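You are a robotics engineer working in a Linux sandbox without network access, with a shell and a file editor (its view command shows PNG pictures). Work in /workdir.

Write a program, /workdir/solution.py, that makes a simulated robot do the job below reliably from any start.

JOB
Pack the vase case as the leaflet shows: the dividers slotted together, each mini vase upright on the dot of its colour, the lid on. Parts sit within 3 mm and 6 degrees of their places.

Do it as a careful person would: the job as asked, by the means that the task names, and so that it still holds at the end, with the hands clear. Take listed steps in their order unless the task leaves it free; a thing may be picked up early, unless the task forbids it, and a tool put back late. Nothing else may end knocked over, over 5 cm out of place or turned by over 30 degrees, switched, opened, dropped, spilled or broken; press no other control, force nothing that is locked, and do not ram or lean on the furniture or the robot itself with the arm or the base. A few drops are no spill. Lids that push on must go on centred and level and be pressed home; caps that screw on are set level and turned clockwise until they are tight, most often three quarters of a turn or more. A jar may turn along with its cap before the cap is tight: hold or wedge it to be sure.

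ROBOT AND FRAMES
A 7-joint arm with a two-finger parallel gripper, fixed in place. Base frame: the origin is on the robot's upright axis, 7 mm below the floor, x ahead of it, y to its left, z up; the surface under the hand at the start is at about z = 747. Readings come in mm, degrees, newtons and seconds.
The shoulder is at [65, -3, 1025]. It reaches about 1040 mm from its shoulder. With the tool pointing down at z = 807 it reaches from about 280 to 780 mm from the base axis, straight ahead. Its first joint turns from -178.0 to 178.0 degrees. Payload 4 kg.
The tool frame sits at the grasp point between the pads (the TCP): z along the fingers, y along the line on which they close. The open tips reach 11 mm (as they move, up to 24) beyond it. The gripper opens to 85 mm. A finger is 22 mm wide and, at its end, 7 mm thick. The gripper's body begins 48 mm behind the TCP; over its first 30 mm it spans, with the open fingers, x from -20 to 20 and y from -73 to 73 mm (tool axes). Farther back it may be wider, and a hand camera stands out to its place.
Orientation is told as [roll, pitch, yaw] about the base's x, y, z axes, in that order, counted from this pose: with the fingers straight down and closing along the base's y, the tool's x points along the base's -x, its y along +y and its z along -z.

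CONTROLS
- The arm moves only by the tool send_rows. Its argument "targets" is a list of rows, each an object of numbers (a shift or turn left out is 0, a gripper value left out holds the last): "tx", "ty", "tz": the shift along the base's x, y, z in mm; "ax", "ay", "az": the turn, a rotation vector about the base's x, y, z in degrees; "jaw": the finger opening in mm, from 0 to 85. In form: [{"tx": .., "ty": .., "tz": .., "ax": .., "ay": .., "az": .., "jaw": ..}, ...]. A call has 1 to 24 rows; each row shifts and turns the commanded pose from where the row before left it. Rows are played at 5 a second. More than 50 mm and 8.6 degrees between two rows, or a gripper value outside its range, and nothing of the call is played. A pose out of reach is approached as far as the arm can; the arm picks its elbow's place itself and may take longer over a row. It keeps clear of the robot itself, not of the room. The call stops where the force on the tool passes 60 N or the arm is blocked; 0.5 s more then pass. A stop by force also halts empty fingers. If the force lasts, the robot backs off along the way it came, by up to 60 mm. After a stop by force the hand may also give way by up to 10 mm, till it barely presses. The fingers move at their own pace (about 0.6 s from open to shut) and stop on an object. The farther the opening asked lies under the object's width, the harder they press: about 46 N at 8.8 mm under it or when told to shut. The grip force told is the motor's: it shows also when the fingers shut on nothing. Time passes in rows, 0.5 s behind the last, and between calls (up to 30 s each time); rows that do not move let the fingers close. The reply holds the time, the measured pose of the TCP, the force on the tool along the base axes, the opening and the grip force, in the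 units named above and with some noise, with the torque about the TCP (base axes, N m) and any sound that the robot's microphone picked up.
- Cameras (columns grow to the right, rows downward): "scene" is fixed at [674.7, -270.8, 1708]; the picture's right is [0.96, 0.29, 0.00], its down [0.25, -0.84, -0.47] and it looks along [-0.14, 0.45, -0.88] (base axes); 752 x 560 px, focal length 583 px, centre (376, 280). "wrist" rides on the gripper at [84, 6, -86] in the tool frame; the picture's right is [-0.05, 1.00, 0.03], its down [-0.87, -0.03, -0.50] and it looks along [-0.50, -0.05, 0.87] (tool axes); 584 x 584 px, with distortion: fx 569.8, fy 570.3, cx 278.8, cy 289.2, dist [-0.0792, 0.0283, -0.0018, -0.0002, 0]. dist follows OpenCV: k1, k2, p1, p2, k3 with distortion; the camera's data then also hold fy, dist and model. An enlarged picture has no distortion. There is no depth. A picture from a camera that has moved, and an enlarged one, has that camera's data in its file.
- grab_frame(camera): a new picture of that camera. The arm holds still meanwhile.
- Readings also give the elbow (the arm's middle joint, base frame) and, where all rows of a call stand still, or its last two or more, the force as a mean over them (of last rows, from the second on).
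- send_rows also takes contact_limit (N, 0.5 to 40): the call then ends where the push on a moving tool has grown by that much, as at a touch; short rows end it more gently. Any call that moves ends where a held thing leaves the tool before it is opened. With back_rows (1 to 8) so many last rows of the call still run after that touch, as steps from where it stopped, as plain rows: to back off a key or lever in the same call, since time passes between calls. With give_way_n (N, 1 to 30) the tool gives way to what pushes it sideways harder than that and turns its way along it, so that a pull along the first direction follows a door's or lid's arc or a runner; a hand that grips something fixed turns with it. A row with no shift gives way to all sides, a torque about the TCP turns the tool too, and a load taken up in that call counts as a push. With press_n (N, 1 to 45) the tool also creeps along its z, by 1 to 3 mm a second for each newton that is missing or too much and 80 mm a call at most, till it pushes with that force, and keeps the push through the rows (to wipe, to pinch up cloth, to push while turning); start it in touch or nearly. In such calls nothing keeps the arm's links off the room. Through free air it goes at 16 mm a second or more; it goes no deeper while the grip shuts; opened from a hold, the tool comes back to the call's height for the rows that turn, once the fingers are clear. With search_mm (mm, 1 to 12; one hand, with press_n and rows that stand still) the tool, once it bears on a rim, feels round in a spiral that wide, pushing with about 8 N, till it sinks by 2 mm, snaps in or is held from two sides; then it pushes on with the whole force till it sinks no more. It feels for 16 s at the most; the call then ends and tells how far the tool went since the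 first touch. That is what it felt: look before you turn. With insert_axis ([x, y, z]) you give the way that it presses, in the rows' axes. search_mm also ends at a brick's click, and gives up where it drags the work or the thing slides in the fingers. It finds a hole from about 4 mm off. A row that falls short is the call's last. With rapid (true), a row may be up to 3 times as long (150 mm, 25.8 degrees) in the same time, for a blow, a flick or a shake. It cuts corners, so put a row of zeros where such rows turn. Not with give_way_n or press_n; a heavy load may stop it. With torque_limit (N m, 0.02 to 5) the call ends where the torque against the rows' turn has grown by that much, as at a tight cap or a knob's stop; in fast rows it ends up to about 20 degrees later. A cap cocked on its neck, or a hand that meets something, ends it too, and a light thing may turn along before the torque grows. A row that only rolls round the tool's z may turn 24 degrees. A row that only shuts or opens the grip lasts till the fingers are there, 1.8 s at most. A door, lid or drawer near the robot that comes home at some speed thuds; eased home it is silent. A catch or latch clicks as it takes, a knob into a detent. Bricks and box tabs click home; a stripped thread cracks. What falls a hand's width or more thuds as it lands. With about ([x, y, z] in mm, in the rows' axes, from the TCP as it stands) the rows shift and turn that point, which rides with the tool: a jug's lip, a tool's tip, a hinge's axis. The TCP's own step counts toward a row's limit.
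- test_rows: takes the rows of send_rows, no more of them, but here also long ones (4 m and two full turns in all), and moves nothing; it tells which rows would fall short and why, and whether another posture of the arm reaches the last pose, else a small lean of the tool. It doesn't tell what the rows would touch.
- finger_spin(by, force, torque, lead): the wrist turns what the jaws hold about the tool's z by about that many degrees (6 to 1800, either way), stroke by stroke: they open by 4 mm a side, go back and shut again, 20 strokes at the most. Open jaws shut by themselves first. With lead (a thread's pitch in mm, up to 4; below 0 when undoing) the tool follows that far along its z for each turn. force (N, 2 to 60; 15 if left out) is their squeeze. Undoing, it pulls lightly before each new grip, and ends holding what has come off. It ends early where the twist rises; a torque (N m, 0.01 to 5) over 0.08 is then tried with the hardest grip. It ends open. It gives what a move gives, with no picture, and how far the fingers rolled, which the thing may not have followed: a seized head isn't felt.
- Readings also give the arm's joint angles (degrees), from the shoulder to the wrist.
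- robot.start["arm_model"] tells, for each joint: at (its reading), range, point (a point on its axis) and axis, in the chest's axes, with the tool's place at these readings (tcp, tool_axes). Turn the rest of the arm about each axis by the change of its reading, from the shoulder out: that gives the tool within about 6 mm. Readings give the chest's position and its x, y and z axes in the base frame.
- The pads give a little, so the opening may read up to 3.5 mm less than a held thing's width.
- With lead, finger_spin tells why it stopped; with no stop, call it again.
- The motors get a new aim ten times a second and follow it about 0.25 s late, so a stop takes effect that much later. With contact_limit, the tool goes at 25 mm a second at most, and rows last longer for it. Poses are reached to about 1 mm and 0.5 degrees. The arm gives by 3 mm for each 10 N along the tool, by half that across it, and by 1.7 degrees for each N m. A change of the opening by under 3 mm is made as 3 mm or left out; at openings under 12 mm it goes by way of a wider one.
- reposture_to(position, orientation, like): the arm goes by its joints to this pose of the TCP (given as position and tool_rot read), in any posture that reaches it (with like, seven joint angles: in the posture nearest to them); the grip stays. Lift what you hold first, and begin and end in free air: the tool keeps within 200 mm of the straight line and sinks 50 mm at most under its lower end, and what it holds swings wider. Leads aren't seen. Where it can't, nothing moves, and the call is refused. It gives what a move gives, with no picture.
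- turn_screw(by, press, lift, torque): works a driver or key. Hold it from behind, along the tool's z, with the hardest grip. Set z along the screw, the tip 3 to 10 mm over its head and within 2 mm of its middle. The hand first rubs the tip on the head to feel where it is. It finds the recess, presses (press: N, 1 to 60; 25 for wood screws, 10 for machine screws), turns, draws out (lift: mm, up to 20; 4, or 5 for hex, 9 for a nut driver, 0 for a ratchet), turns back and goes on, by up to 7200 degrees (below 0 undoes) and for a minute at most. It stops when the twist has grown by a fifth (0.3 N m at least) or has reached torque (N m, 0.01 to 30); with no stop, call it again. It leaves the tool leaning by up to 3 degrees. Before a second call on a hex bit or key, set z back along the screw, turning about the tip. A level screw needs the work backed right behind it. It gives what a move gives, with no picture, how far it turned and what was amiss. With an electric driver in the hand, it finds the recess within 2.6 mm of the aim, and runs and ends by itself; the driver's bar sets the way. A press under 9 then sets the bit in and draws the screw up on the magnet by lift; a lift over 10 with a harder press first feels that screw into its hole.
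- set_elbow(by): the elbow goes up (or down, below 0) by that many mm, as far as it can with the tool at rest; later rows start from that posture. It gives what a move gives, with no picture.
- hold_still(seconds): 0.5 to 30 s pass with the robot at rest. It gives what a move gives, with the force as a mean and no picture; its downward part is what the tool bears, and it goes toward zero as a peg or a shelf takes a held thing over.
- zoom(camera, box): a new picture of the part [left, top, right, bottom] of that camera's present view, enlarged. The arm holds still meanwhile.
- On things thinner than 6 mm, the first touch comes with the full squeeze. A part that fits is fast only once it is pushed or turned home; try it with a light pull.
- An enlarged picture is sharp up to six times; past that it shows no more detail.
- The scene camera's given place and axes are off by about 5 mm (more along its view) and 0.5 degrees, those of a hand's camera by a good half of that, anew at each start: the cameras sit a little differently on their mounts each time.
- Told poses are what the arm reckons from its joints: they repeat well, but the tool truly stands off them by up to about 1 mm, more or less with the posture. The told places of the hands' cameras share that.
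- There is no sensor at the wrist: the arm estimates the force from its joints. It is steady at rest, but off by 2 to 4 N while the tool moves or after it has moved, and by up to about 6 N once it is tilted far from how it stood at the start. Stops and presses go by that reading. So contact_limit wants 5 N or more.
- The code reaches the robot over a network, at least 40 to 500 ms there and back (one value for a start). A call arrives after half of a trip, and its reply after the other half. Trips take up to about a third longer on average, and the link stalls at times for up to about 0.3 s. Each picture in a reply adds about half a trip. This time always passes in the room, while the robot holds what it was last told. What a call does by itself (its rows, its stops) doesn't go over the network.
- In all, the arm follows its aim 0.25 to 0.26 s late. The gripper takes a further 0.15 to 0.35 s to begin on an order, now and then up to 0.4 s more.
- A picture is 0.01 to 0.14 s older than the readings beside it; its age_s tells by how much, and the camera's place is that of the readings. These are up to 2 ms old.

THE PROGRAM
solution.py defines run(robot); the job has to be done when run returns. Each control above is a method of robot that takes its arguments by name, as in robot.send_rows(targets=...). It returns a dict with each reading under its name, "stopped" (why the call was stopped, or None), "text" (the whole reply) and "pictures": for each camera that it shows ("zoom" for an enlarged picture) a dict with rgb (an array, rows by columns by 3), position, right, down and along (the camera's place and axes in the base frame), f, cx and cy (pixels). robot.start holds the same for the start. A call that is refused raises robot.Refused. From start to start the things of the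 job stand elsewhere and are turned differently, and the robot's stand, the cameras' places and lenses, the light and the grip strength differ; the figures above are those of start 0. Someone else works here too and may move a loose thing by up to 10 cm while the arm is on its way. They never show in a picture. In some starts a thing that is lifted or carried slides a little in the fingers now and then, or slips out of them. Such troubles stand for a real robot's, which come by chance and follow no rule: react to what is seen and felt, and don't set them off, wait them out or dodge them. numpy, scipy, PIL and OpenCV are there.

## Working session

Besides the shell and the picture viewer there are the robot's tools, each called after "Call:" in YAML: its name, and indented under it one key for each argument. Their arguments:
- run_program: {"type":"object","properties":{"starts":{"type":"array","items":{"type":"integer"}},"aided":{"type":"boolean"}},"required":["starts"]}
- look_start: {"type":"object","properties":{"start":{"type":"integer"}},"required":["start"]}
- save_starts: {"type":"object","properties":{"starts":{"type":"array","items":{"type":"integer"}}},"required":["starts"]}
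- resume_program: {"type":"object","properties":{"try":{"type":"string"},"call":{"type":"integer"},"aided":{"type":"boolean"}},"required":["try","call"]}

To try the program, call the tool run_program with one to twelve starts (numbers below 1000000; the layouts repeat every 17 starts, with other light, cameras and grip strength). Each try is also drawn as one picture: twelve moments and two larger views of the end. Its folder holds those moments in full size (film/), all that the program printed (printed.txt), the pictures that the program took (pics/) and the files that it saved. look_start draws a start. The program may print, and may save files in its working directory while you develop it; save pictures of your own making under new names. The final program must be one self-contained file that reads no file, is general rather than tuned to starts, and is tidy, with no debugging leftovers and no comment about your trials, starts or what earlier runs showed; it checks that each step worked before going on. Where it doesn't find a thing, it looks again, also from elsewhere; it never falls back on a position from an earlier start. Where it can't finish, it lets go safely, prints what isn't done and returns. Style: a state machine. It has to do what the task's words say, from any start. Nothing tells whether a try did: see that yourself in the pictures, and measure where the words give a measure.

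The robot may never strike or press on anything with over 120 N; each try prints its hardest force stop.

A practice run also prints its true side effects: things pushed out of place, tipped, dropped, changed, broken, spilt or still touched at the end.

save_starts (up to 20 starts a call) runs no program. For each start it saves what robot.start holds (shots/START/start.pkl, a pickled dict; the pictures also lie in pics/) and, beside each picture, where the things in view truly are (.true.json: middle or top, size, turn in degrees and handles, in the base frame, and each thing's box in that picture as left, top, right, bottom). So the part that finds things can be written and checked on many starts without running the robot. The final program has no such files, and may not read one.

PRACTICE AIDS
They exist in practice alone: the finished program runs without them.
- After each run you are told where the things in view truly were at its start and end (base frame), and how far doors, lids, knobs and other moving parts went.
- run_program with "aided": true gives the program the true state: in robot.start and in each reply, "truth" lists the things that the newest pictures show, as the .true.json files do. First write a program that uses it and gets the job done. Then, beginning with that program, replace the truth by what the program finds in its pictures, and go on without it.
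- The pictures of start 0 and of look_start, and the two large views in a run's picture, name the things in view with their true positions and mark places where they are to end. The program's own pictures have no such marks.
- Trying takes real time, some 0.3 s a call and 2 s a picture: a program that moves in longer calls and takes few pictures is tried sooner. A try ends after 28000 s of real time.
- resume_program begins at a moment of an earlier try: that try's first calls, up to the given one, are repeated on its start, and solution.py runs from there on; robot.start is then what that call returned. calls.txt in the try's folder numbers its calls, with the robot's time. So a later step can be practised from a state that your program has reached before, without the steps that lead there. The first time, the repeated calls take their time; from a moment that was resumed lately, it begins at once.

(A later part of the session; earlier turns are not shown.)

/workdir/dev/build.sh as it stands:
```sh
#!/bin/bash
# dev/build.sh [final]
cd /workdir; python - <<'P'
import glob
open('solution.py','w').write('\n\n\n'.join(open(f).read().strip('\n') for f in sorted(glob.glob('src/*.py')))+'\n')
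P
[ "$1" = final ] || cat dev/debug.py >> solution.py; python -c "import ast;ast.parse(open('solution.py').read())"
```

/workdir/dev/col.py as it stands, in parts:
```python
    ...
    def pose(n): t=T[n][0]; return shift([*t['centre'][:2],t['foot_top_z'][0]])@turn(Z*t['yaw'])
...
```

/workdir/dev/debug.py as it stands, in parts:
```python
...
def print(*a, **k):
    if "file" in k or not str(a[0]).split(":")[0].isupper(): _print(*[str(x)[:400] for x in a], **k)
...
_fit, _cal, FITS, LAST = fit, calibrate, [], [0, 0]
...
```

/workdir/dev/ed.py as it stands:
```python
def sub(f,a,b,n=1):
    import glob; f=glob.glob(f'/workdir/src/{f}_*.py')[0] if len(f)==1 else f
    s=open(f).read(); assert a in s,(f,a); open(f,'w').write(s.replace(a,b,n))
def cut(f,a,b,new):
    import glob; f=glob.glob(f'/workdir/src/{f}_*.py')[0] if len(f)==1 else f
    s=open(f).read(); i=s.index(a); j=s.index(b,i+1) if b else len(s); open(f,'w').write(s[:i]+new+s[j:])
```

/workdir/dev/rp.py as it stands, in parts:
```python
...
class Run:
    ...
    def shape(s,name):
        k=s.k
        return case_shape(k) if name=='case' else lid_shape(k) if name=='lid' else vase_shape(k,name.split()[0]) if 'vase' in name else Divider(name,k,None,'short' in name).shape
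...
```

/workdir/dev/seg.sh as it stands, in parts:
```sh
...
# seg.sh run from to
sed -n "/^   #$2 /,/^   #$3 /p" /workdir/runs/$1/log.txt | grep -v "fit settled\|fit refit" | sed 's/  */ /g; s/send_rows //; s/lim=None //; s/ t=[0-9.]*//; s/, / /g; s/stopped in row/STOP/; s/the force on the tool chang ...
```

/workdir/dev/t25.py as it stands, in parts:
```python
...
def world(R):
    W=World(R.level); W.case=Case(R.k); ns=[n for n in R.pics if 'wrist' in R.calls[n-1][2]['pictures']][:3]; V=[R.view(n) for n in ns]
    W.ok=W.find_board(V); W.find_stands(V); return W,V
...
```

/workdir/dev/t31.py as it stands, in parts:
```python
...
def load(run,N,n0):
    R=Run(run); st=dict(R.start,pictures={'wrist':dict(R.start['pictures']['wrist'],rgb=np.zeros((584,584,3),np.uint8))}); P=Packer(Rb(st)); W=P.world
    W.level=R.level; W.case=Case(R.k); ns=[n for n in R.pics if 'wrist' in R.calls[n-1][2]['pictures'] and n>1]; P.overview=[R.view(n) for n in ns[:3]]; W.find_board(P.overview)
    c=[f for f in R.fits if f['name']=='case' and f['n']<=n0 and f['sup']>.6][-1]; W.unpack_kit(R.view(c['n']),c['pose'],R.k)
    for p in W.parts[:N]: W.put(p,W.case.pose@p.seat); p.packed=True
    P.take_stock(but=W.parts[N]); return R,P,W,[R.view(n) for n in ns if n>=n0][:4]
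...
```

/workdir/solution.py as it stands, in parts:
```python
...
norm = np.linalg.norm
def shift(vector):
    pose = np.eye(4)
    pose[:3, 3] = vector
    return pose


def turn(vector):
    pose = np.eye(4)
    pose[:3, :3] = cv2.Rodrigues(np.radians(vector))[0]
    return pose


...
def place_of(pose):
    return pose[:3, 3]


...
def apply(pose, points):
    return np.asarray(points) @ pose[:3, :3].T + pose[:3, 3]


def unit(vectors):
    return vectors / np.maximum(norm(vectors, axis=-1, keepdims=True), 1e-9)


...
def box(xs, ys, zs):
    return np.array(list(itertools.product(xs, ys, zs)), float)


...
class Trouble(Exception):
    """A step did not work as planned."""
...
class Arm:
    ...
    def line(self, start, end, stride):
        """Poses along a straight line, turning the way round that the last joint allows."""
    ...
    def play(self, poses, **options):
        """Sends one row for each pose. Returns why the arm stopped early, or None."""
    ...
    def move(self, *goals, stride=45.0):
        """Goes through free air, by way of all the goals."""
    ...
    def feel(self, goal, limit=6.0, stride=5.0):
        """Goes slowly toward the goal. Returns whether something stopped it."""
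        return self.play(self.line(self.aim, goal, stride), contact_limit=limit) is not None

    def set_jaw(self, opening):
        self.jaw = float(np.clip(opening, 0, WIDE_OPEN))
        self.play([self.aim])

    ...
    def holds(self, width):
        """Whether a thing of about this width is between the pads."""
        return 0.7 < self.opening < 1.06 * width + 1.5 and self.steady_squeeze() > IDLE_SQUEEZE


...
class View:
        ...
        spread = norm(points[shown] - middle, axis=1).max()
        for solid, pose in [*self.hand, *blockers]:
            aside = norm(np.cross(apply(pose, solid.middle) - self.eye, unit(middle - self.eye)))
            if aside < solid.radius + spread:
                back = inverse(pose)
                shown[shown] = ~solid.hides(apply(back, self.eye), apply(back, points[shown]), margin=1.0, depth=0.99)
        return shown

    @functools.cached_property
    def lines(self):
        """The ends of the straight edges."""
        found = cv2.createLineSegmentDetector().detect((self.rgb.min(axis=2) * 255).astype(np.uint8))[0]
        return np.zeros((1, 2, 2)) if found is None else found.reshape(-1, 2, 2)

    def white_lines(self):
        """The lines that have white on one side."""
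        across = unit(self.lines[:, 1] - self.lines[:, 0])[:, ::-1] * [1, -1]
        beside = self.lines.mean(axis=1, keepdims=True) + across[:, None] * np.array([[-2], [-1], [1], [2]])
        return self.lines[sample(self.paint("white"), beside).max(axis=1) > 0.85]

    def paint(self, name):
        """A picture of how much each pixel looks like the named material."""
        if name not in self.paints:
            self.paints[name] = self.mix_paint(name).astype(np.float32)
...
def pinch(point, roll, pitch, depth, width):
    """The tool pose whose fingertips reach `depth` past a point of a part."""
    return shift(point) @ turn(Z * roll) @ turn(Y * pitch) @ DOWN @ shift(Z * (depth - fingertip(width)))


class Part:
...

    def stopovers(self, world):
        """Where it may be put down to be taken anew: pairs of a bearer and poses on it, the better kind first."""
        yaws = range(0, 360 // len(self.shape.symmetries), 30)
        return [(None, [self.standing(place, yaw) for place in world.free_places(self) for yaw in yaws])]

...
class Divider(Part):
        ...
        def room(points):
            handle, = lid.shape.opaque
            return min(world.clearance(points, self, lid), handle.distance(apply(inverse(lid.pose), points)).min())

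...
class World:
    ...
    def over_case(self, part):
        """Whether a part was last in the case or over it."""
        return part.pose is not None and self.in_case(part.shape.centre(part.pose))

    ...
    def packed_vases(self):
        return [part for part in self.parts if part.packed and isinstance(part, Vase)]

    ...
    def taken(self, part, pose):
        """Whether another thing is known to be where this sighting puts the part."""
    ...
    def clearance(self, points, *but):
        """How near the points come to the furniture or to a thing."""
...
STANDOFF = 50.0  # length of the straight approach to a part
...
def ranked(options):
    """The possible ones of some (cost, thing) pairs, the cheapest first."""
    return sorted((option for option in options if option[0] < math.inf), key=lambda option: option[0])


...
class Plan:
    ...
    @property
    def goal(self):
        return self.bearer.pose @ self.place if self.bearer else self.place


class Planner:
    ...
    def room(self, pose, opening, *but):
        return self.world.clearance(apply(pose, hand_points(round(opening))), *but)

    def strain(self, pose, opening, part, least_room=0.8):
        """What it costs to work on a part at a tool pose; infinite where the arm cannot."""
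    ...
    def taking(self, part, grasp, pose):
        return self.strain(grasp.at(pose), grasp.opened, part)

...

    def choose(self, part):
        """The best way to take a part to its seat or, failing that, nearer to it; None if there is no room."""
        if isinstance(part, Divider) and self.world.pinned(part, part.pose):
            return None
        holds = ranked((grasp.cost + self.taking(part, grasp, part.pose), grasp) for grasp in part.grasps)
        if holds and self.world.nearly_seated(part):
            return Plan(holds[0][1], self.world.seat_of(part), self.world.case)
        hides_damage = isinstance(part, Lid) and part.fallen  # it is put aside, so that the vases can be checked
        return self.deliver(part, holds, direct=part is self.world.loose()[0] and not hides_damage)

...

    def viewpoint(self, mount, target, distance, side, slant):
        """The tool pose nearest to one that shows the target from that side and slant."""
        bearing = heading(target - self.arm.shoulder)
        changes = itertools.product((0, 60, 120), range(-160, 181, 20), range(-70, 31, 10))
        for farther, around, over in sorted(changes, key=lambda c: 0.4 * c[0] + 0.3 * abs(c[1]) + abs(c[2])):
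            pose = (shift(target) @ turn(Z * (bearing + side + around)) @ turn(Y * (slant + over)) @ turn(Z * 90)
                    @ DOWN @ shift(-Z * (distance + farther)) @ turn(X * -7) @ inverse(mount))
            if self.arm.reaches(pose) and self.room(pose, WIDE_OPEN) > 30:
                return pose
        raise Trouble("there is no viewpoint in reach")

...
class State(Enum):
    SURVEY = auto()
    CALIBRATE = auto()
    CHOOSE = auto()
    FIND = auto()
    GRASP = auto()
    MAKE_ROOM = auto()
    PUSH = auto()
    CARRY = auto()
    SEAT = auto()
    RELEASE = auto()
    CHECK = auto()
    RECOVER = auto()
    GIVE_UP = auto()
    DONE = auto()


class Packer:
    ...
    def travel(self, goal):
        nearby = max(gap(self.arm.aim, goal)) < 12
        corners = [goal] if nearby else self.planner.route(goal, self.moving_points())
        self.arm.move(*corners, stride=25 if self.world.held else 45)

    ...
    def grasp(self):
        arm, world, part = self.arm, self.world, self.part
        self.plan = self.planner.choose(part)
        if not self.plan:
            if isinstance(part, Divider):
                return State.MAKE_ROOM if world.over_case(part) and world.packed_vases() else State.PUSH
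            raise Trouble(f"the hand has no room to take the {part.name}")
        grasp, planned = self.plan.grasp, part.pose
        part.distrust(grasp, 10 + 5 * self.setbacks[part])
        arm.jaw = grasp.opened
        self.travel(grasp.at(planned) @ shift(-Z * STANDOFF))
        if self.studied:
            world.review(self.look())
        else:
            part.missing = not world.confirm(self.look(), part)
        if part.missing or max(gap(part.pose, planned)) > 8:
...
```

Call:
run_program:
  starts: [1012,1013,1014,1015,1016,2017,3000,4003,5000,6003]
  aided: false

```text
start 1012: the program ran to its end; ended at 945 s after 556 calls; force stops 0; side effects: none; picture: runs/059_start1012/film.png
truly, at the start (base frame, mm): vase case middle [470.0, 264.0, 776.0], turned -131.0 degrees; long divider middle [605.0, 354.0, 774.0], turned 132.0 degrees; short divider middle [449.0, 503.0, 774.0], turned 130.0 degrees; short divider middle [489.0, 517.0, 774.0], turned 142.0 degrees; red mini vase middle [628.0, 145.0, 787.0], turned -21.0 degrees; orange mini vase middle [734.0, -47.0, 787.0], turned 121.0 degrees; yellow mini vase middle [601.0, -9.0, 787.0], turned 150.0 degrees; green mini vase middle [641.0, 77.0, 787.0], turned -7.0 degrees; blue mini vase middle [795.0, 113.0, 787.0], turned 100.0 degrees; purple mini vase middle [712.0, 301.0, 787.0], turned 20.0 degrees; clear case lid middle [333.0, 376.0, 791.0], turned -97.0 degrees; blue project board middle [540.0, 295.0, 758.0], turned -50.0 degrees
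truly, at the end (base frame, mm): vase case middle [471.0, 265.0, 776.0], turned -132.0 degrees; long divider middle [471.0, 265.0, 780.0], turned -132.0 degrees; short divider middle [453.0, 246.0, 780.0], turned 138.0 degrees; short divider middle [487.0, 284.0, 780.0], turned -42.0 degrees; red mini vase middle [524.0, 286.0, 793.0], turned -41.0 degrees; orange mini vase middle [490.0, 247.0, 793.0], turned 138.0 degrees; yellow mini vase middle [454.0, 210.0, 793.0], turned 138.0 degrees; green mini vase middle [486.0, 320.0, 793.0], turned 48.0 degrees; blue mini vase middle [452.0, 281.0, 793.0], turned 48.0 degrees; purple mini vase middle [417.0, 244.0, 793.0], turned -42.0 degrees; clear case lid middle [471.0, 265.0, 815.0], turned -132.0 degrees; blue project board middle [541.0, 295.0, 758.0], turned -50.0 degrees; vase case leaflet middle [842.0, 433.0, 883.0], turned -59.0 degrees
GRASP: the arm did not arrive: stopped in row 4: the held thing left the tool; the commanded pose is now the measured one
GRASP: the blue vase is no longer where it was

start 1013: the program ran to its end; ended at 921 s after 570 calls; force stops 0; side effects: none; picture: runs/059_start1013/film.png
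truly, at the start (base frame, mm): vase case middle [445.0, 221.0, 764.0], turned -74.0 degrees; long divider middle [621.0, 342.0, 762.0], turned 132.0 degrees; short divider middle [459.0, 465.0, 762.0], turned 137.0 degrees; short divider middle [473.0, 514.0, 762.0], turned 131.0 degrees; red mini vase middle [673.0, 180.0, 774.0], turned -14.0 degrees; orange mini vase middle [626.0, -10.0, 770.0], turned -87.0 degrees; yellow mini vase middle [886.0, 93.0, 774.0], turned -19.0 degrees; green mini vase middle [568.0, 80.0, 774.0], turned -19.0 degrees; blue mini vase middle [705.0, 1.0, 774.0], turned 129.0 degrees; purple mini vase middle [760.0, 166.0, 774.0], turned -137.0 degrees; clear case lid middle [255.0, 423.0, 778.0], turned 75.0 degrees; blue project board middle [570.0, 281.0, 747.0], turned -43.0 degrees
truly, at the end (base frame, mm): vase case middle [446.0, 222.0, 764.0], turned -74.0 degrees; long divider middle [446.0, 222.0, 768.0], turned -74.0 degrees; short divider middle [453.0, 199.0, 768.0], turned 16.0 degrees; short divider middle [439.0, 246.0, 768.0], turned 16.0 degrees; red mini vase middle [456.0, 275.0, 780.0], turned -74.0 degrees; orange mini vase middle [470.0, 229.0, 780.0], turned -74.0 degrees; yellow mini vase middle [484.0, 182.0, 780.0], turned 106.0 degrees; green mini vase middle [410.0, 261.0, 780.0], turned -74.0 degrees; blue mini vase middle [422.0, 215.0, 780.0], turned 106.0 degrees; purple mini vase middle [437.0, 169.0, 780.0], turned -74.0 degrees; clear case lid middle [446.0, 222.0, 801.0], turned 106.0 degrees; blue project board middle [570.0, 281.0, 747.0], turned -43.0 degrees; vase case leaflet middle [786.0, 502.0, 872.0], turned -49.0 degrees

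start 1014: the program ran to its end; ended at 855 s after 591 calls; force stops 0; side effects: none; picture: runs/059_start1014/film.png
truly, at the start (base frame, mm): vase case middle [487.0, 191.0, 768.0], turned 39.0 degrees; long divider middle [609.0, 300.0, 766.0], turned 129.0 degrees; short divider middle [447.0, 417.0, 766.0], turned 131.0 degrees; short divider middle [495.0, 454.0, 766.0], turned 127.0 degrees; red mini vase middle [838.0, 19.0, 778.0], turned -12.0 degrees; orange mini vase middle [801.0, 118.0, 778.0], turned -17.0 degrees; yellow mini vase middle [565.0, 53.0, 778.0], turned -19.0 degrees; green mini vase middle [735.0, -63.0, 778.0], turned -156.0 degrees; blue mini vase middle [700.0, 218.0, 778.0], turned -84.0 degrees; purple mini vase middle [627.0, 19.0, 778.0], turned 93.0 degrees; clear case lid middle [266.0, 422.0, 782.0], turned 131.0 degrees; blue project board middle [537.0, 241.0, 752.0], turned -51.0 degrees
truly, at the end (base frame, mm): vase case middle [487.0, 193.0, 768.0], turned 39.0 degrees; long divider middle [487.0, 193.0, 772.0], turned -141.0 degrees; short divider middle [468.0, 178.0, 772.0], turned -51.0 degrees; short divider middle [506.0, 208.0, 772.0], turned -51.0 degrees; red mini vase middle [434.0, 180.0, 784.0], turned -52.0 degrees; orange mini vase middle [472.0, 212.0, 784.0], turned 38.0 degrees; yellow mini vase middle [510.0, 240.0, 784.0], turned -52.0 degrees; green mini vase middle [465.0, 144.0, 784.0], turned -51.0 degrees; blue mini vase middle [503.0, 174.0, 784.0], turned -51.0 degrees; purple mini vase middle [539.0, 203.0, 784.0], turned -141.0 degrees; clear case lid middle [487.0, 193.0, 804.0], turned 39.0 degrees; blue project board middle [537.0, 241.0, 752.0], turned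 -51.0 degrees; vase case leaflet middle [729.0, 473.0, 876.0], turned -44.0 degrees
GRASP: the fingers missed the lid

start 1015: the program ran to its end; ended at 935 s after 585 calls; force stops 0; side effects: none; picture: runs/059_start1015/film.png
truly, at the start (base frame, mm): vase case middle [489.0, 387.0, 763.0], turned 49.0 degrees; long divider middle [615.0, 433.0, 761.0], turned 138.0 degrees; short divider middle [470.0, 549.0, 761.0], turned 140.0 degrees; short divider middle [494.0, 563.0, 761.0], turned 126.0 degrees; red mini vase middle [640.0, 108.0, 774.0], turned -79.0 degrees; orange mini vase middle [880.0, 124.0, 774.0], turned 79.0 degrees; yellow mini vase middle [825.0, 155.0, 774.0], turned 31.0 degrees; green mini vase middle [702.0, 320.0, 774.0], turned 57.0 degrees; blue mini vase middle [605.0, 261.0, 774.0], turned 4.0 degrees; purple mini vase middle [732.0, 67.0, 774.0], turned -109.0 degrees; clear case lid middle [279.0, 506.0, 778.0], turned 16.0 degrees; blue project board middle [549.0, 345.0, 746.0], turned -48.0 degrees
truly, at the end (base frame, mm): vase case middle [490.0, 388.0, 763.0], turned 49.0 degrees; long divider middle [490.0, 388.0, 767.0], turned -131.0 degrees; short divider middle [506.0, 407.0, 767.0], turned -41.0 degrees; short divider middle [474.0, 369.0, 767.0], turned 139.0 degrees; red mini vase middle [438.0, 367.0, 780.0], turned -40.0 degrees; orange mini vase middle [472.0, 405.0, 780.0], turned 139.0 degrees; yellow mini vase middle [504.0, 443.0, 780.0], turned 49.0 degrees; green mini vase middle [477.0, 335.0, 780.0], turned 139.0 degrees; blue mini vase middle [509.0, 373.0, 780.0], turned 49.0 degrees; purple mini vase middle [542.0, 411.0, 780.0], turned -41.0 degrees; clear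 case lid middle [490.0, 389.0, 801.0], turned 49.0 degrees; blue project board middle [549.0, 345.0, 746.0], turned -48.0 degrees; vase case leaflet middle [769.0, 588.0, 871.0], turned -45.0 degrees

start 1016: the program ran to its end; ended at 871 s after 525 calls; force stops 0; side effects: none; picture: runs/059_start1016/film.png
truly, at the start (base frame, mm): vase case middle [329.0, 328.0, 774.0], turned 84.0 degrees; long divider middle [446.0, 484.0, 772.0], turned 141.0 degrees; short divider middle [280.0, 604.0, 772.0], turned 140.0 degrees; short divider middle [294.0, 633.0, 772.0], turned 158.0 degrees; red mini vase middle [670.0, 376.0, 785.0], turned 111.0 degrees; orange mini vase middle [246.0, 454.0, 785.0], turned 139.0 degrees; yellow mini vase middle [532.0, 257.0, 785.0], turned -7.0 degrees; green mini vase middle [664.0, 104.0, 785.0], turned -40.0 degrees; blue mini vase middle [569.0, 84.0, 785.0], turned 87.0 degrees; purple mini vase middle [644.0, 204.0, 785.0], turned -117.0 degrees; clear case lid middle [128.0, 504.0, 789.0], turned 65.0 degrees
truly, at the end (base frame, mm): vase case middle [330.0, 329.0, 774.0], turned 84.0 degrees; long divider middle [330.0, 329.0, 778.0], turned 84.0 degrees; short divider middle [328.0, 304.0, 778.0], turned -6.0 degrees; short divider middle [333.0, 354.0, 778.0], turned 174.0 degrees; red mini vase middle [300.0, 281.0, 791.0], turned 174.0 degrees; orange mini vase middle [304.0, 332.0, 791.0], turned 84.0 degrees; yellow mini vase middle [310.0, 382.0, 791.0], turned -7.0 degrees; green mini vase middle [351.0, 277.0, 791.0], turned -6.0 degrees; blue mini vase middle [356.0, 326.0, 791.0], turned 84.0 degrees; purple mini vase middle [360.0, 376.0, 791.0], turned -96.0 degrees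; clear case lid middle [330.0, 330.0, 812.0], turned 84.0 degrees; blue project board middle [404.0, 419.0, 757.0], turned -40.0 degrees; vase case leaflet middle [531.0, 699.0, 881.0], turned -44.0 degrees

start 2017: the program ran to its end; ended at 872 s after 538 calls; force stops 0; side effects: none; picture: runs/059_start2017/film.png
truly, at the start (base frame, mm): vase case middle [487.0, 191.0, 768.0], turned 39.0 degrees; long divider middle [609.0, 300.0, 766.0], turned 129.0 degrees; short divider middle [447.0, 417.0, 766.0], turned 131.0 degrees; short divider middle [495.0, 454.0, 766.0], turned 127.0 degrees; red mini vase middle [838.0, 19.0, 778.0], turned -12.0 degrees; orange mini vase middle [801.0, 118.0, 778.0], turned -17.0 degrees; yellow mini vase middle [565.0, 53.0, 778.0], turned -19.0 degrees; green mini vase middle [735.0, -63.0, 778.0], turned -156.0 degrees; blue mini vase middle [700.0, 218.0, 778.0], turned -84.0 degrees; purple mini vase middle [627.0, 19.0, 778.0], turned 93.0 degrees; clear case lid middle [266.0, 422.0, 782.0], turned 131.0 degrees; blue project board middle [537.0, 241.0, 752.0], turned -51.0 degrees; vase case leaflet middle [729.0, 473.0, 876.0], turned -44.0 degrees
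truly, at the end (base frame, mm): vase case middle [487.0, 193.0, 768.0], turned 39.0 degrees; long divider middle [488.0, 194.0, 772.0], turned -141.0 degrees; short divider middle [469.0, 179.0, 772.0], turned -51.0 degrees; short divider middle [506.0, 209.0, 772.0], turned -51.0 degrees; red mini vase middle [435.0, 183.0, 784.0], turned -52.0 degrees; orange mini vase middle [472.0, 213.0, 784.0], turned 39.0 degrees; yellow mini vase middle [510.0, 243.0, 784.0], turned -51.0 degrees; green mini vase middle [464.0, 144.0, 784.0], turned -141.0 degrees; blue mini vase middle [502.0, 175.0, 784.0], turned -51.0 degrees; purple mini vase middle [540.0, 205.0, 784.0], turned -141.0 degrees; clear case lid middle [488.0, 194.0, 804.0], turned 39.0 degrees; blue project board middle [537.0, 241.0, 752.0], turned -51.0 degrees; vase case leaflet middle [729.0, 473.0, 876.0], turned -44.0 degrees

start 3000: the program ran to its end; ended at 1175 s after 687 calls; force stops 0; side effects: none; picture: runs/059_start3000/film.png
truly, at the start (base frame, mm): vase case middle [464.0, 265.0, 766.0], turned -64.0 degrees; long divider middle [582.0, 364.0, 764.0], turned 132.0 degrees; short divider middle [421.0, 495.0, 764.0], turned 132.0 degrees; short divider middle [442.0, 532.0, 764.0], turned 130.0 degrees; red mini vase middle [793.0, 62.0, 776.0], turned -48.0 degrees; orange mini vase middle [713.0, 272.0, 776.0], turned 161.0 degrees; yellow mini vase middle [630.0, 238.0, 776.0], turned 114.0 degrees; green mini vase middle [765.0, -69.0, 762.0], turned -149.0 degrees; blue mini vase middle [549.0, -8.0, 771.0], turned 4.0 degrees; purple mini vase middle [511.0, 111.0, 776.0], turned 94.0 degrees; clear case lid middle [306.0, 467.0, 780.0],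 turned -82.0 degrees
truly, at the end (base frame, mm): vase case middle [466.0, 267.0, 766.0], turned -64.0 degrees; long divider middle [466.0, 267.0, 769.0], turned -64.0 degrees; short divider middle [477.0, 245.0, 769.0], turned 26.0 degrees; short divider middle [455.0, 288.0, 769.0], turned 27.0 degrees; red mini vase middle [467.0, 320.0, 782.0], turned -63.0 degrees; orange mini vase middle [489.0, 277.0, 782.0], turned 118.0 degrees; yellow mini vase middle [510.0, 234.0, 782.0], turned -153.0 degrees; green mini vase middle [423.0, 300.0, 782.0], turned -63.0 degrees; blue mini vase middle [446.0, 255.0, 782.0], turned -153.0 degrees; purple mini vase middle [466.0, 211.0, 782.0], turned 117.0 degrees; clear case lid middle [465.0, 267.0, 802.0], turned -64.0 degrees; blue project board middle [513.0, 302.0, 749.0], turned -48.0 degrees; vase case leaflet middle [792.0, 476.0, 874.0], turned -47.0 degrees

start 4003: the program ran to its end; ended at 800 s after 553 calls; force stops 0; side effects: none; picture: runs/059_start4003/film.png
truly, at the start (base frame, mm): vase case middle [464.0, 265.0, 766.0], turned -64.0 degrees; long divider middle [582.0, 364.0, 764.0], turned 132.0 degrees; short divider middle [421.0, 495.0, 764.0], turned 132.0 degrees; short divider middle [442.0, 532.0, 764.0], turned 130.0 degrees; red mini vase middle [793.0, 62.0, 776.0], turned -48.0 degrees; orange mini vase middle [713.0, 272.0, 776.0], turned 161.0 degrees; yellow mini vase middle [630.0, 239.0, 776.0], turned 114.0 degrees; green mini vase middle [754.0, -36.0, 771.0], turned -147.0 degrees; blue mini vase middle [549.0, -8.0, 771.0], turned 4.0 degrees; purple mini vase middle [511.0, 111.0, 776.0], turned 94.0 degrees; clear case lid middle [306.0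, 467.0, 780.0], turned -81.0 degrees
truly, at the end (base frame, mm): vase case middle [464.0, 266.0, 766.0], turned -64.0 degrees; long divider middle [464.0, 265.0, 769.0], turned -64.0 degrees; short divider middle [475.0, 244.0, 769.0], turned 26.0 degrees; short divider middle [454.0, 287.0, 769.0], turned 26.0 degrees; red mini vase middle [465.0, 320.0, 782.0], turned -64.0 degrees; orange mini vase middle [485.0, 277.0, 782.0], turned 116.0 degrees; yellow mini vase middle [507.0, 233.0, 782.0], turned -154.0 degrees; green mini vase middle [421.0, 298.0, 782.0], turned -154.0 degrees; blue mini vase middle [443.0, 254.0, 782.0], turned -154.0 degrees; purple mini vase middle [464.0, 211.0, 782.0], turned 116.0 degrees; clear case lid middle [464.0, 265.0, 802.0], turned -64.0 degrees; blue project board middle [513.0, 302.0, 749.0], turned -48.0 degrees; vase case leaflet middle [792.0, 476.0, 874.0], turned -47.0 degrees

start 5000: the program ran to its end; ended at 740 s after 321 calls; force stops 0; side effects: none; picture: runs/059_start5000/film.png
truly, at the start (base frame, mm): vase case middle [436.0, 296.0, 770.0], turned -132.0 degrees; long divider middle [519.0, 372.0, 768.0], turned 132.0 degrees; short divider middle [359.0, 503.0, 768.0], turned 132.0 degrees; short divider middle [385.0, 515.0, 768.0], turned 137.0 degrees; red mini vase middle [768.0, 20.0, 766.0], turned -120.0 degrees; orange mini vase middle [625.0, -93.0, 772.0], turned -51.0 degrees; yellow mini vase middle [736.0, 128.0, 780.0], turned -62.0 degrees; green mini vase middle [544.0, -66.0, 775.0], turned -4.0 degrees; blue mini vase middle [369.0, 175.0, 780.0], turned -72.0 degrees; purple mini vase middle [622.0, 156.0, 780.0], turned -34.0 degrees; clear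 case lid middle [231.0, 479.0, 784.0], turned -23.0 degrees; blue project board middle [450.0, 310.0, 753.0], turned -48.0 degrees
truly, at the end (base frame, mm): vase case middle [436.0, 296.0, 770.0], turned -132.0 degrees; long divider middle [452.0, 264.0, 774.0], turned -132.0 degrees; short divider middle [359.0, 503.0, 768.0], turned 132.0 degrees; short divider middle [385.0, 515.0, 768.0], turned 137.0 degrees; red mini vase middle [768.0, 20.0, 766.0], turned -120.0 degrees; orange mini vase middle [625.0, -93.0, 772.0], turned -51.0 degrees; yellow mini vase middle [736.0, 128.0, 780.0], turned -62.0 degrees; green mini vase middle [544.0, -66.0, 775.0], turned -4.0 degrees; blue mini vase middle [369.0, 175.0, 780.0], turned -72.0 degrees; purple mini vase middle [622.0, 156.0, 780.0], turned -34.0 degrees; clear case lid middle [231.0, 479.0, 784.0], turned -23.0 degrees; blue project board middle [450.0, 310.0, 753.0], turned -48.0 degrees; vase case leaflet middle [674.0, 520.0, 878.0], turned -46.0 degrees
CARRY: the arm did not arrive: stopped in row 1: the held thing left the tool; the commanded pose is now the measured one
CHECK: the long divider does not sit right
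GRASP: the arm did not arrive: stopped in row 4: the held thing left the tool; the commanded pose is now the measured one
CHECK: the long divider does not sit right
PUSH: the long divider cannot be pushed to an edge
PUSH: the long divider cannot be pushed to an edge
PUSH: the long divider cannot be pushed to an edge
PUSH: the long divider cannot be pushed to an edge
PUSH: the long divider cannot be pushed to an edge
PUSH: the long divider cannot be pushed to an edge
PUSH: the long divider cannot be pushed to an edge
PUSH: the long divider cannot be pushed to an edge
PUSH: the long divider cannot be pushed to an edge
PUSH: the long divider cannot be pushed to an edge
PUSH: the long divider cannot be pushed to an edge
PUSH: the long divider cannot be pushed to an edge
PUSH: the long divider cannot be pushed to an edge
PUSH: the long divider cannot be pushed to an edge
PUSH: the long divider cannot be pushed to an edge
PUSH: the long divider cannot be pushed to an edge
Not done: long divider, first short divider, second short divider, yellow vase, orange vase, red vase, purple vase, blue vase, green vase, lid

start 6003: the program ran to its end; ended at 1150 s after 680 calls; force stops 0; side effects: none; picture: runs/059_start6003/film.png
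truly, at the start (base frame, mm): vase case middle [436.0, 296.0, 770.0], turned -132.0 degrees; long divider middle [519.0, 372.0, 768.0], turned 132.0 degrees; short divider middle [359.0, 503.0, 768.0], turned 132.0 degrees; short divider middle [385.0, 515.0, 768.0], turned 137.0 degrees; red mini vase middle [770.0, 21.0, 766.0], turned -128.0 degrees; orange mini vase middle [625.0, -93.0, 772.0], turned -51.0 degrees; yellow mini vase middle [736.0, 128.0, 780.0], turned -62.0 degrees; green mini vase middle [543.0, -66.0, 775.0], turned -4.0 degrees; blue mini vase middle [369.0, 175.0, 780.0], turned -72.0 degrees; purple mini vase middle [622.0, 156.0, 780.0], turned -34.0 degrees; clear case lid middle [231.0, 479.0, 784.0], turned -23.0 degrees; blue project board middle [450.0, 310.0, 753.0], turned -48.0 degrees
truly, at the end (base frame, mm): vase case middle [437.0, 295.0, 770.0], turned -132.0 degrees; long divider middle [437.0, 295.0, 773.0], turned -132.0 degrees; short divider middle [420.0, 277.0, 773.0], turned 138.0 degrees; short divider middle [453.0, 313.0, 773.0], turned -42.0 degrees; red mini vase middle [487.0, 315.0, 785.0], turned 47.0 degrees; orange mini vase middle [454.0, 279.0, 785.0], turned -42.0 degrees; yellow mini vase middle [422.0, 243.0, 785.0], turned -132.0 degrees; green mini vase middle [451.0, 348.0, 785.0], turned 48.0 degrees; blue mini vase middle [419.0, 312.0, 785.0], turned -42.0 degrees; purple mini vase middle [386.0, 277.0, 785.0], turned -42.0 degrees; clear case lid middle [437.0, 295.0, 806.0], turned -132.0 degrees; blue project board middle [450.0, 310.0, 753.0], turned -48.0 degrees; vase case leaflet middle [674.0, 520.0, 878.0], turned -46.0 degrees
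GRASP: the yellow vase is no longer where it was
```

```bash
cd /workdir; cp solution.py /tmp/solution_final_v1.py; ls runs/059_start5000/pics/*.png | sed 's/.*\///' | tr '\n' ' ' | cut -c1-700; grep -n grab runs/059_start5000/calls.txt | cut -d' ' -f1 | cut -d: -f2 | head -50 | tr '\n' ' '; cat dev/mont.py
```

```text
000_scene.png 000_wrist.png 002_scene.png 004_wrist.png 007_wrist.png 009_wrist.png 012_wrist.png 014_wrist.png 017_wrist.png 019_wrist.png 022_wrist.png 024_wrist.png 027_wrist.png 029_wrist.png 032_wrist.png 035_wrist.png 039_wrist.png 056_wrist.png 064_wrist.png 067_wrist.png 070_wrist.png 077_wrist.png 079_wrist.png 082_wrist.png 084_wrist.png 087_wrist.png 089_wrist.png 092_wrist.png 094_wrist.png 098_wrist.png 114_wrist.png 116_wrist.png 119_wrist.png 125_wrist.png 128_wrist.png 130_wrist.png 132_wrist.png 138_wrist.png 140_wrist.png 143_wrist.png 145_wrist.png 147_wrist.png 150_wrist.png 152_wrist.png 154_wrist.png 161_wrist.png 163_wrist.png 166_wrist.png 168_wrist.png 174_wrist.png 
2 4 6 8 10 12 14 16 18 20 22 24 26 28 31 45 52 54 56 62 64 66 68 70 72 74 76 79 93 95 97 103 105 107 109 114 116 118 120 122 124 126 128 134 136 138 140 145 147 149 import sys,cv2,numpy as np
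def mont(files,out,cols=3,size=None):
    ims=[cv2.imread(f) if isinstance(f,str) else f for f in files]
    if size: ims=[cv2.resize(m,None,fx=size/m.shape[1],fy=size/m.shape[1],interpolation=cv2.INTER_AREA) for m in ims]
    h=max(m.shape[0] for m in ims); w=max(m.shape[1] for m in ims)
    rows=(len(ims)+cols-1)//cols
    M=np.zeros((rows*h,cols*w,3),np.uint8)
    for i,m in enumerate(ims):
        m=m.copy()
        if isinstance(files[i],str): cv2.putText(m,files[i].split('/')[-1][:-4],(4,14),0,.5,(0,0,255),1)
        M[i//cols*h:i//cols*h+m.shape[0],i%cols*w:i%cols*w+m.shape[1]]=m
    cv2.imwrite(out,M,[cv2.IMWRITE_JPEG_QUALITY,92])
if __name__=='__main__':
    mont(sys.argv[4:],sys.argv[1],int(sys.argv[2]),int(sys.argv[3]) or None)
```

```bash
cd /workdir; p=runs/059_start5000/pics; python dev/mont.py v/a.jpg 4 400 $p/056* $p/064* $p/084* $p/098* $p/114* $p/116* $p/125* $p/132*
```

```text
Traceback (most recent call last):
  File "/workdir/dev/mont.py", line 14, in <module>
    mont(sys.argv[4:],sys.argv[1],int(sys.argv[2]),int(sys.argv[3]) or None)
    ~~~~^^^^^^^^^^^^^^^^^^^^^^^^^^^^^^^^^^^^^^^^^^^^^^^^^^^^^^^^^^^^^^^^^^^^
  File "/workdir/dev/mont.py", line 4, in mont
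    if size: ims=[cv2.resize(m,None,fx=size/m.shape[1],fy=size/m.shape[1],interpolation=cv2.INTER_AREA) for m in ims]
                                            ^^^^^^^
AttributeError: 'NoneType' object has no attribute 'shape'
```

View /workdir/v/a.jpg

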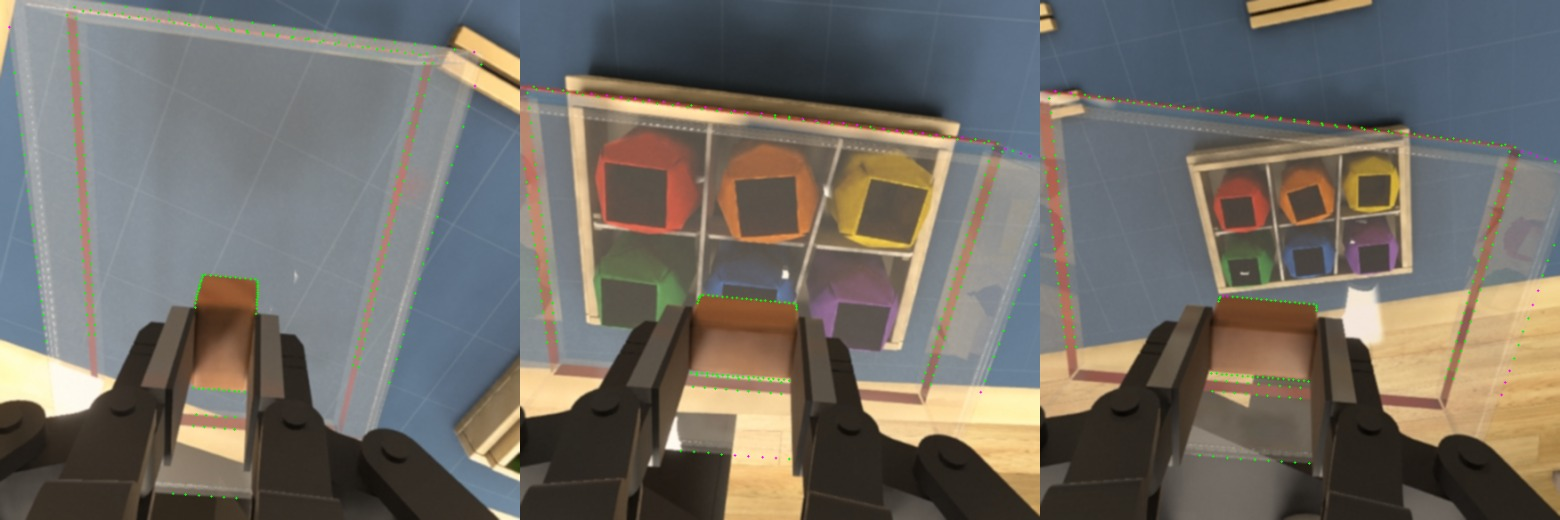

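```bash
cd /workdir; p=runs/059_start5000/pics; python dev/mont.py v/a.jpg 4 400 $(for n in 056 064 084 098 114 116 125 132; do echo $p/${n}_wrist.png; done)
```

```text
(no output)
```

View /workdir/v/a.jpg

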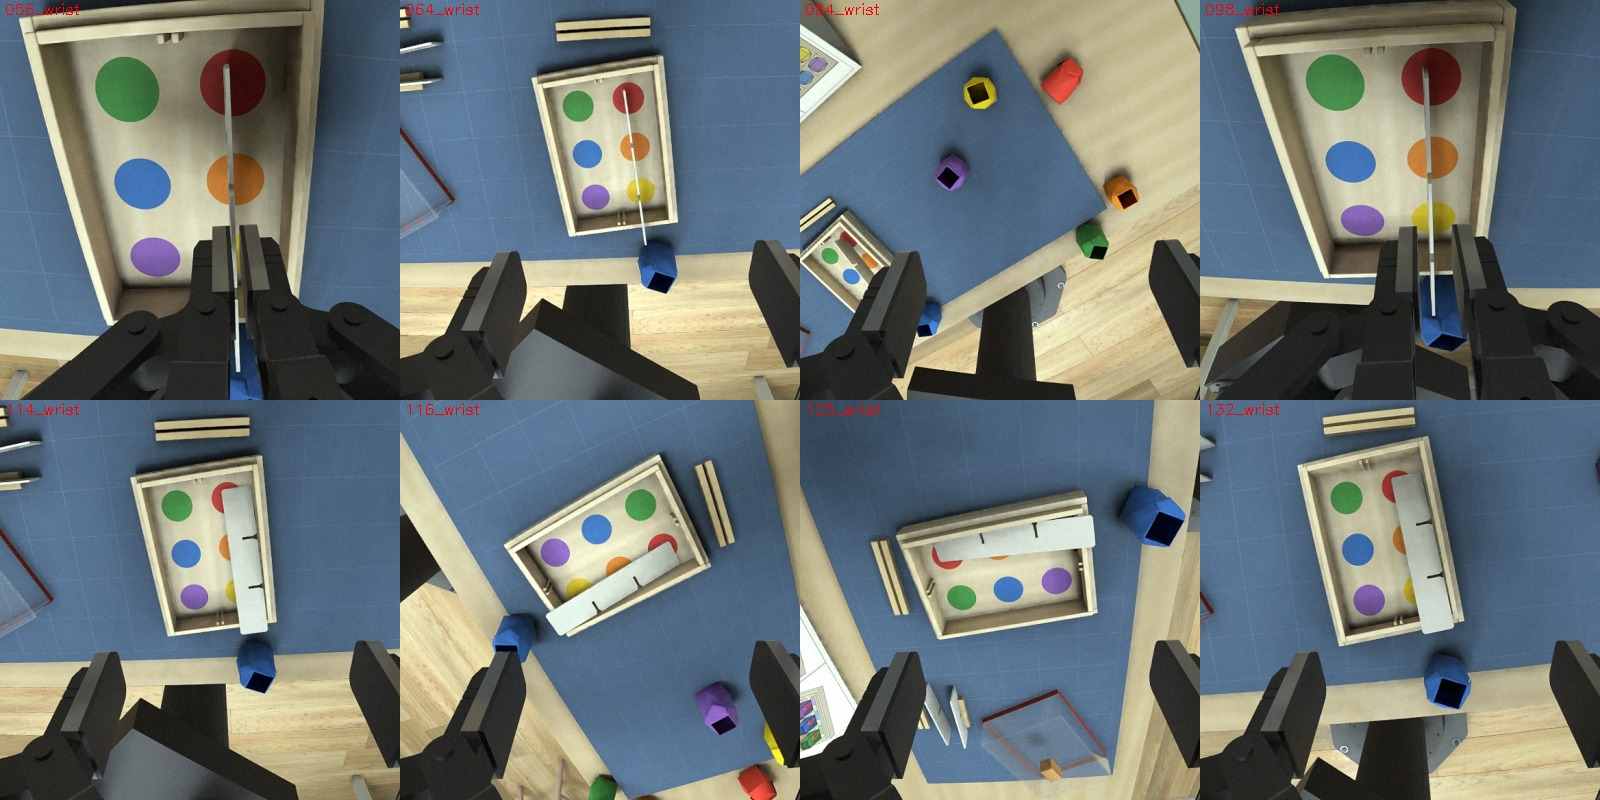

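```bash
cd /workdir/dev; cat > /tmp/e.py <<'EOF'
from ed import *
sub('e','''    def stopovers(self, world):
        """Held by its edges''','''    @functools.cached_property
    def touches(self):
        """Where the tips of the shut fingers can press on one of its faces."""
        return [twin @ shift(self.shape.middle) @ turn(X * 90) @ pinch(point, roll, 0, 0, 0)
                for point in box((0, -15, 15), (0, -6, 6), (1,)) for roll in (0, 180) for twin in self.shape.symmetries]

    def stopovers(self, world):
        """Held by its edges''')
sub('g','''    def choose(self, part):
''','''    def holds(self, part, pose):
        return ranked((grasp.cost + self.taking(part, grasp, pose), grasp) for grasp in part.grasps)

    def choose(self, part):
''')
sub('g','''        holds = ranked((grasp.cost + self.taking(part, grasp, part.pose), grasp) for grasp in part.grasps)
''','''        holds = self.holds(part, part.pose)
''')
sub('g','''    def viewpoint(self''','''    def drag(self, part):
        """Where to press on a divider that is hemmed in, and the shift sideways after which it can be taken."""
        touches = ranked((norm(place_of(touch) - part.shape.middle) + self.strain(part.pose @ touch, 0, part),
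                          part.pose @ touch) for touch in part.touches)
        skin = apply(part.pose, part.shape.skin) + Z * 3
        least_room = min(self.world.clearance(skin, part), 0) - 0.5
        options = []
        for (_, tool), side in itertools.product(touches[:1], (-1, 1)):
            for length in range(5, 31, 5):
                step = shift(side * length * unit(np.cross(part.pose[:3, 0], Z)))
                if self.world.clearance(apply(step, skin), part) < least_room or self.room(step @ tool, 0, part) < 0.8:
                    break
                options += [(cost + length, (tool, step)) for cost, _ in self.holds(part, step @ part.pose)[:1]]
        if not options:
            raise Trouble(f"the {part.name} cannot be dragged free")
        return ranked(options)[0][1]

    def viewpoint(self''')
sub('h','''    PUSH = auto()
''','''    PUSH = auto()
    DRAG = auto()
''')
sub('h','''            if isinstance(part, Divider):
                return State.MAKE_ROOM if world.over_case(part) and world.packed_vases() else State.PUSH
            raise Trouble(f"the hand has no room to take the {part.name}")
''','''            if not isinstance(part, Divider):
                raise Trouble(f"the hand has no room to take the {part.name}")
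            if not world.over_case(part):
                return State.PUSH
            return State.MAKE_ROOM if world.packed_vases() else State.DRAG
''')
sub('h','''    def goal(self):
        """The tool pose that''','''    def drag(self):
        """A divider that has fallen against a wall of the case is drawn away from it under the fingertips."""
        arm, part = self.arm, self.part
        tool, step = self.planner.drag(part)
        arm.jaw = 0
        self.travel(tool @ shift(-Z * STANDOFF))
        arm.feel(tool @ shift(-Z * 5), stride=3)
        arm.feel(tool @ shift(Z * 3), stride=1)
        arm.play(arm.line(arm.aim, step @ arm.pose @ shift(Z * 0.8), 2), contact_limit=8)
        part.pose = step @ part.pose
        arm.move(arm.aim @ shift(-Z * STANDOFF), stride=8)
        self.setbacks[part] += 1
        return State.FIND

    def goal(self):
        """The tool pose that''')
EOF
PYTHONPATH=. python /tmp/e.py; cat > res2.py <<'P'
"""res2.py N LAST: resume with a fresh calibration; part N lies in the case"""
import sys,os
os.system('/workdir/dev/build.sh')
open('/workdir/solution.py','a').write(f'''

class Packer(Packer):
    def __init__(s, robot):
        robot.start = dict(robot.start, pictures=robot.grab_frame(camera="wrist")["pictures"])
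        super().__init__(robot); s.arm.jaw = min(s.arm.opening, 85); s.arm.set_jaw(85); s.fresh = True
    def search(s, part):
        if not s.fresh: super().search(part)
    def calibrate(s):
        super().calibrate(); s.fresh = False; W = s.world; p = W.parts[{sys.argv[1]}]; p.pose = W.case.pose @ p.seat; p.missing = p.fallen = True; s.setbacks[p] = 1
        return State.CHOOSE
    def choose(s):
        return State.DONE if sum(p.packed for p in s.world.parts) >= {sys.argv[2]} else super().choose()
''')
P
python res2.py 0 1
```

```text
(no output)
```

Call:
resume_program:
  try: "059_start5000"
  call: 94
  aided: true

```text
start 5000: the program ran to its end; ended at 1428 s after 437 calls; force stops 0; side effects: none; picture: runs/060_start5000/film.png
truly, at the start (base frame, mm): vase case middle [436.0, 296.0, 770.0], turned -132.0 degrees; long divider middle [519.0, 372.0, 768.0], turned 132.0 degrees; short divider middle [359.0, 503.0, 768.0], turned 132.0 degrees; short divider middle [385.0, 515.0, 768.0], turned 137.0 degrees; red mini vase middle [768.0, 20.0, 766.0], turned -120.0 degrees; orange mini vase middle [625.0, -93.0, 772.0], turned -51.0 degrees; yellow mini vase middle [736.0, 128.0, 780.0], turned -62.0 degrees; green mini vase middle [544.0, -66.0, 775.0], turned -4.0 degrees; blue mini vase middle [369.0, 175.0, 780.0], turned -72.0 degrees; purple mini vase middle [622.0, 156.0, 780.0], turned -34.0 degrees; clear case lid middle [231.0, 479.0, 784.0], turned -23.0 degrees; blue project board middle [450.0, 310.0, 753.0], turned -48.0 degrees
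truly, at the end (base frame, mm): vase case middle [343.0, 374.0, 770.0], turned -135.0 degrees; long divider middle [158.0, 470.0, 798.0], turned 132.0 degrees; short divider middle [359.0, 503.0, 768.0], turned 132.0 degrees; short divider middle [385.0, 515.0, 768.0], turned 137.0 degrees; orange mini vase middle [625.0, -93.0, 772.0], turned -51.0 degrees; green mini vase middle [544.0, -66.0, 775.0], turned -4.0 degrees; blue mini vase middle [369.0, 175.0, 780.0], turned -72.0 degrees; purple mini vase middle [622.0, 156.0, 780.0], turned -34.0 degrees; clear case lid middle [230.0, 479.0, 784.0], turned -23.0 degrees; blue project board middle [450.0, 310.0, 753.0], turned -48.0 degrees
Not done: long divider, first short divider, second short divider, yellow vase, orange vase, red vase, purple vase, blue vase, green vase, lid
```

```bash
cd /workdir; python dev/summ.py 060 | cut -c1-700; grep -n "^DRAG\|^PUSH\|^  = \|^  plan\|^CAL \|TROUBLE" runs/060_start5000/log.txt | sed 's/  */ /g; s/\([0-9]\.[0-9]\)[0-9]*/\1/g' | cut -c1-130 | head -40
```

```text
060_start5000 NOT DONE   #95 grasp:fingers met something on their way to long x9
      slides: #431 long e[0 0 0] t[2 0 2] 93/90.3 1
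40:CAL [ 0.8 1.8 -0.3] [-0.2 0.2 -0.3] [435.7 296.2 754.0] 0.1 (np.float64(0.9), 0.2)
88: = case [435.7 296.2 754.0] ERR [-0.2 0.2 -0.1 ] yaw -0.4 lean 0.1/0
103: = long divider [441.4 273.3 776.2] ERR [-0.4 -0.2 1.1] yaw -0.4 lean 94.7/90
105:DRAG long divider cpu 24
152: = long divider [424.9 285.4 775.9] ERR [-0.1 -0.3 -0.1] yaw -0.5 lean 94.6/90
154:DRAG long divider cpu 39
175: = long divider [407.5 301.1 775.4] ERR [-0.6 0.2 -0.4] yaw -0.3 lean 93.6/90
177:DRAG long divider cpu 53
197: = long divider [395.3 313.9 774.7 ] ERR [-0.7 0.0 0.6] yaw 0.2 lean 90.4/90
203: TROUBLE #95 grasp: the fingers met something on their way to the long divider
204: plan [-44.6 19.1 13.9] pitch 90 w 28.0 bank 0.0 False [168.4 476.6 797.7]
251: = long divider [395.8 313.9 776.4] ERR [-0.4 -0.0 1.2] yaw 0.1 lean 94.8/90
253:DRAG long divider cpu 106
273: = long divider [382.9 326.5 774.8] ERR [-0.2 -0.4 -0.3] yaw -0.1 lean 90.7/90
279: TROUBLE #135 grasp: the fingers met something on their way to the long divider
280: plan [-39.1 18.5 13.9] pitch 90 w 28.0 bank 0.0 False [168.1 476.5 797.8 ]
300: = long divider [383.3 326.8 774.4] ERR [-0.6 -0.0 0.7] yaw 0.0 lean 88.8/90
306: TROUBLE #152 grasp: the fingers met something on their way to the long divider
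307: plan [ 39.1 -18.5 13.9] pitch 90 w 28.0 bank 0.0 False [168.1 476.5 797.8 ]
355: = long divider [383.4 326.3 775.6] ERR [0.0 0.2 0.6] yaw -0.2 lean 94.1/90
357:DRAG long divider cpu 196
377: = long divider [369.5 337.4 775.1] ERR [-0.6 0.4 -0.1] yaw -0.6 lean 91.0/90
383: TROUBLE #192 grasp: the fingers met something on their way to the long divider
384: plan [-39.1 18.5 13.9] pitch 90 w 28.0 bank 0.0 False [168.2 476.6 797.7]
404: = long divider [368.5 336.2 775.9] ERR [0.2 0.1 1.2 ] yaw -0.4 lean 93.0/90
410: TROUBLE #209 grasp: the fingers met something on their way to the long divider
411: plan [-39.1 18.5 13.9] pitch 90 w 28.0 bank 0.0 False [168.2 476.6 797.7]
458: = long divider [370.0 337.5 775.7] ERR [-0.2 -0.4 0.6] yaw -0.1 lean 94.4/90
460:DRAG long divider cpu 285
480: = long divider [355.6 350.4 775.1] ERR [-0.6 0.4 0.7] yaw -0.5 lean 91.7/90
486: TROUBLE #249 grasp: the fingers met something on their way to the long divider
487: plan [ 39.1 -18.5 13.9] pitch 90 w 28.0 bank 0.0 False [168.3 476.8 797.7]
507: = long divider [354.7 349.7 775.1 ] ERR [-0.5 -0.3 0.5] yaw -0.5 lean 92.4/90
513: TROUBLE #266 grasp: the fingers met something on their way to the long divider
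514: plan [ 39.1 -18.5 13.9] pitch 90 w 28.0 bank 0.0 False [168.3 476.8 797.7]
561: = long divider [353.8 348.9 775.7] ERR [-0.4 -0.1 1.1] yaw 0.4 lean 92.6/90
563:DRAG long divider cpu 372
582: = long divider [345.9 356.0 775.3 ] ERR [-0.3 -0.0 0.4] yaw -0.5 lean 93.5/90
588: TROUBLE #306 grasp: the fingers met something on their way to the long divider
589: plan [-54.9 19.1 13.9] pitch 90 w 28.0 bank 0.0 False [168.4 477.0 797.7]
```

```bash
cd /workdir; sed -n '105,112p' runs/060_start5000/log.txt | sed 's/  */ /g; s/send_rows //; s/the force on.*//' | cut -c1-170; python - <<'P'
import pickle
st,calls=pickle.load(open('runs/060_start5000/calls.pkl','rb')); last=None
for i,c in enumerate(calls):
    if isinstance(c[2],dict) and c[2].get('truth') and c[0]=='grab_frame':
        T={t['name']:t for t in c[2]['truth']}
        if 'vase case' in T and 'long divider' in T:
            k=([round(x) for x in T['vase case']['centre']],[round(x) for x in T['long divider']['centre']])
            if k!=last: print(i+1,k); last=k
P
```

```text
DRAG long divider cpu 24
 #39 n=9 lim=None t=268.1 p=[461.5, 273.9, 848.7] r=[-4.7, -11.3, -132.7] F=[0.8, -0.9, 1.8] w=0.0 18.0N 
 #40 n=15 lim=6.0 t=271.6 p=[452.5, 269.9, 804.9] r=[-4.7, -11.3, -132.7] F=[1.9, -0.4, 1.1] w=0.0 17.4N 
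 #41 n=9 lim=6.0 t=274.0 p=[451.0, 268.9, 798.8] r=[-4.7, -11.3, -132.7] F=[2.5, -1.1, 3.9] w=0.0 17.4N 
 #42 n=13 lim=8 t=277.2 p=[431.8, 284.3, 798.9] r=[-4.6, -11.2, -132.7] F=[2.6, -1.6, 4.4] w=0.0 17.7N 
 #43 n=7 lim=None t=279.1 p=[441.8, 289.2, 846.8] r=[-4.7, -11.2, -132.7] F=[1.0, -1.0, 0.5] w=0.0 17.7N 
FIND long divider cpu 26
 #44 n=8 lim=None t=281.3 p=[461.6, 302.0, 996.9] r=[0.7, 4.0, -137.9] F=[-1.3, 0.1, 1.9] w=0.0 17.6N 
1 ([436, 296, 770], [452, 264, 774])
46 ([421, 308, 770], [435, 276, 775])
69 ([404, 323, 770], [418, 291, 775])
84 ([393, 336, 770], [406, 304, 774])
124 ([381, 348, 770], [393, 317, 775])
141 ([381, 348, 770], [394, 317, 774])
158 ([381, 348, 770], [393, 316, 774])
181 ([368, 359, 770], [380, 327, 775])
198 ([366, 357, 770], [378, 326, 774])
215 ([366, 357, 770], [380, 328, 774])
238 ([352, 370, 770], [366, 340, 774])
255 ([351, 369, 770], [365, 340, 774])
272 ([350, 368, 770], [364, 339, 774])
295 ([344, 374, 770], [356, 346, 774])
352 ([344, 374, 770], [352, 350, 774])
367 ([344, 374, 770], [349, 351, 774])
431 ([344, 374, 770], [158, 468, 831])
```

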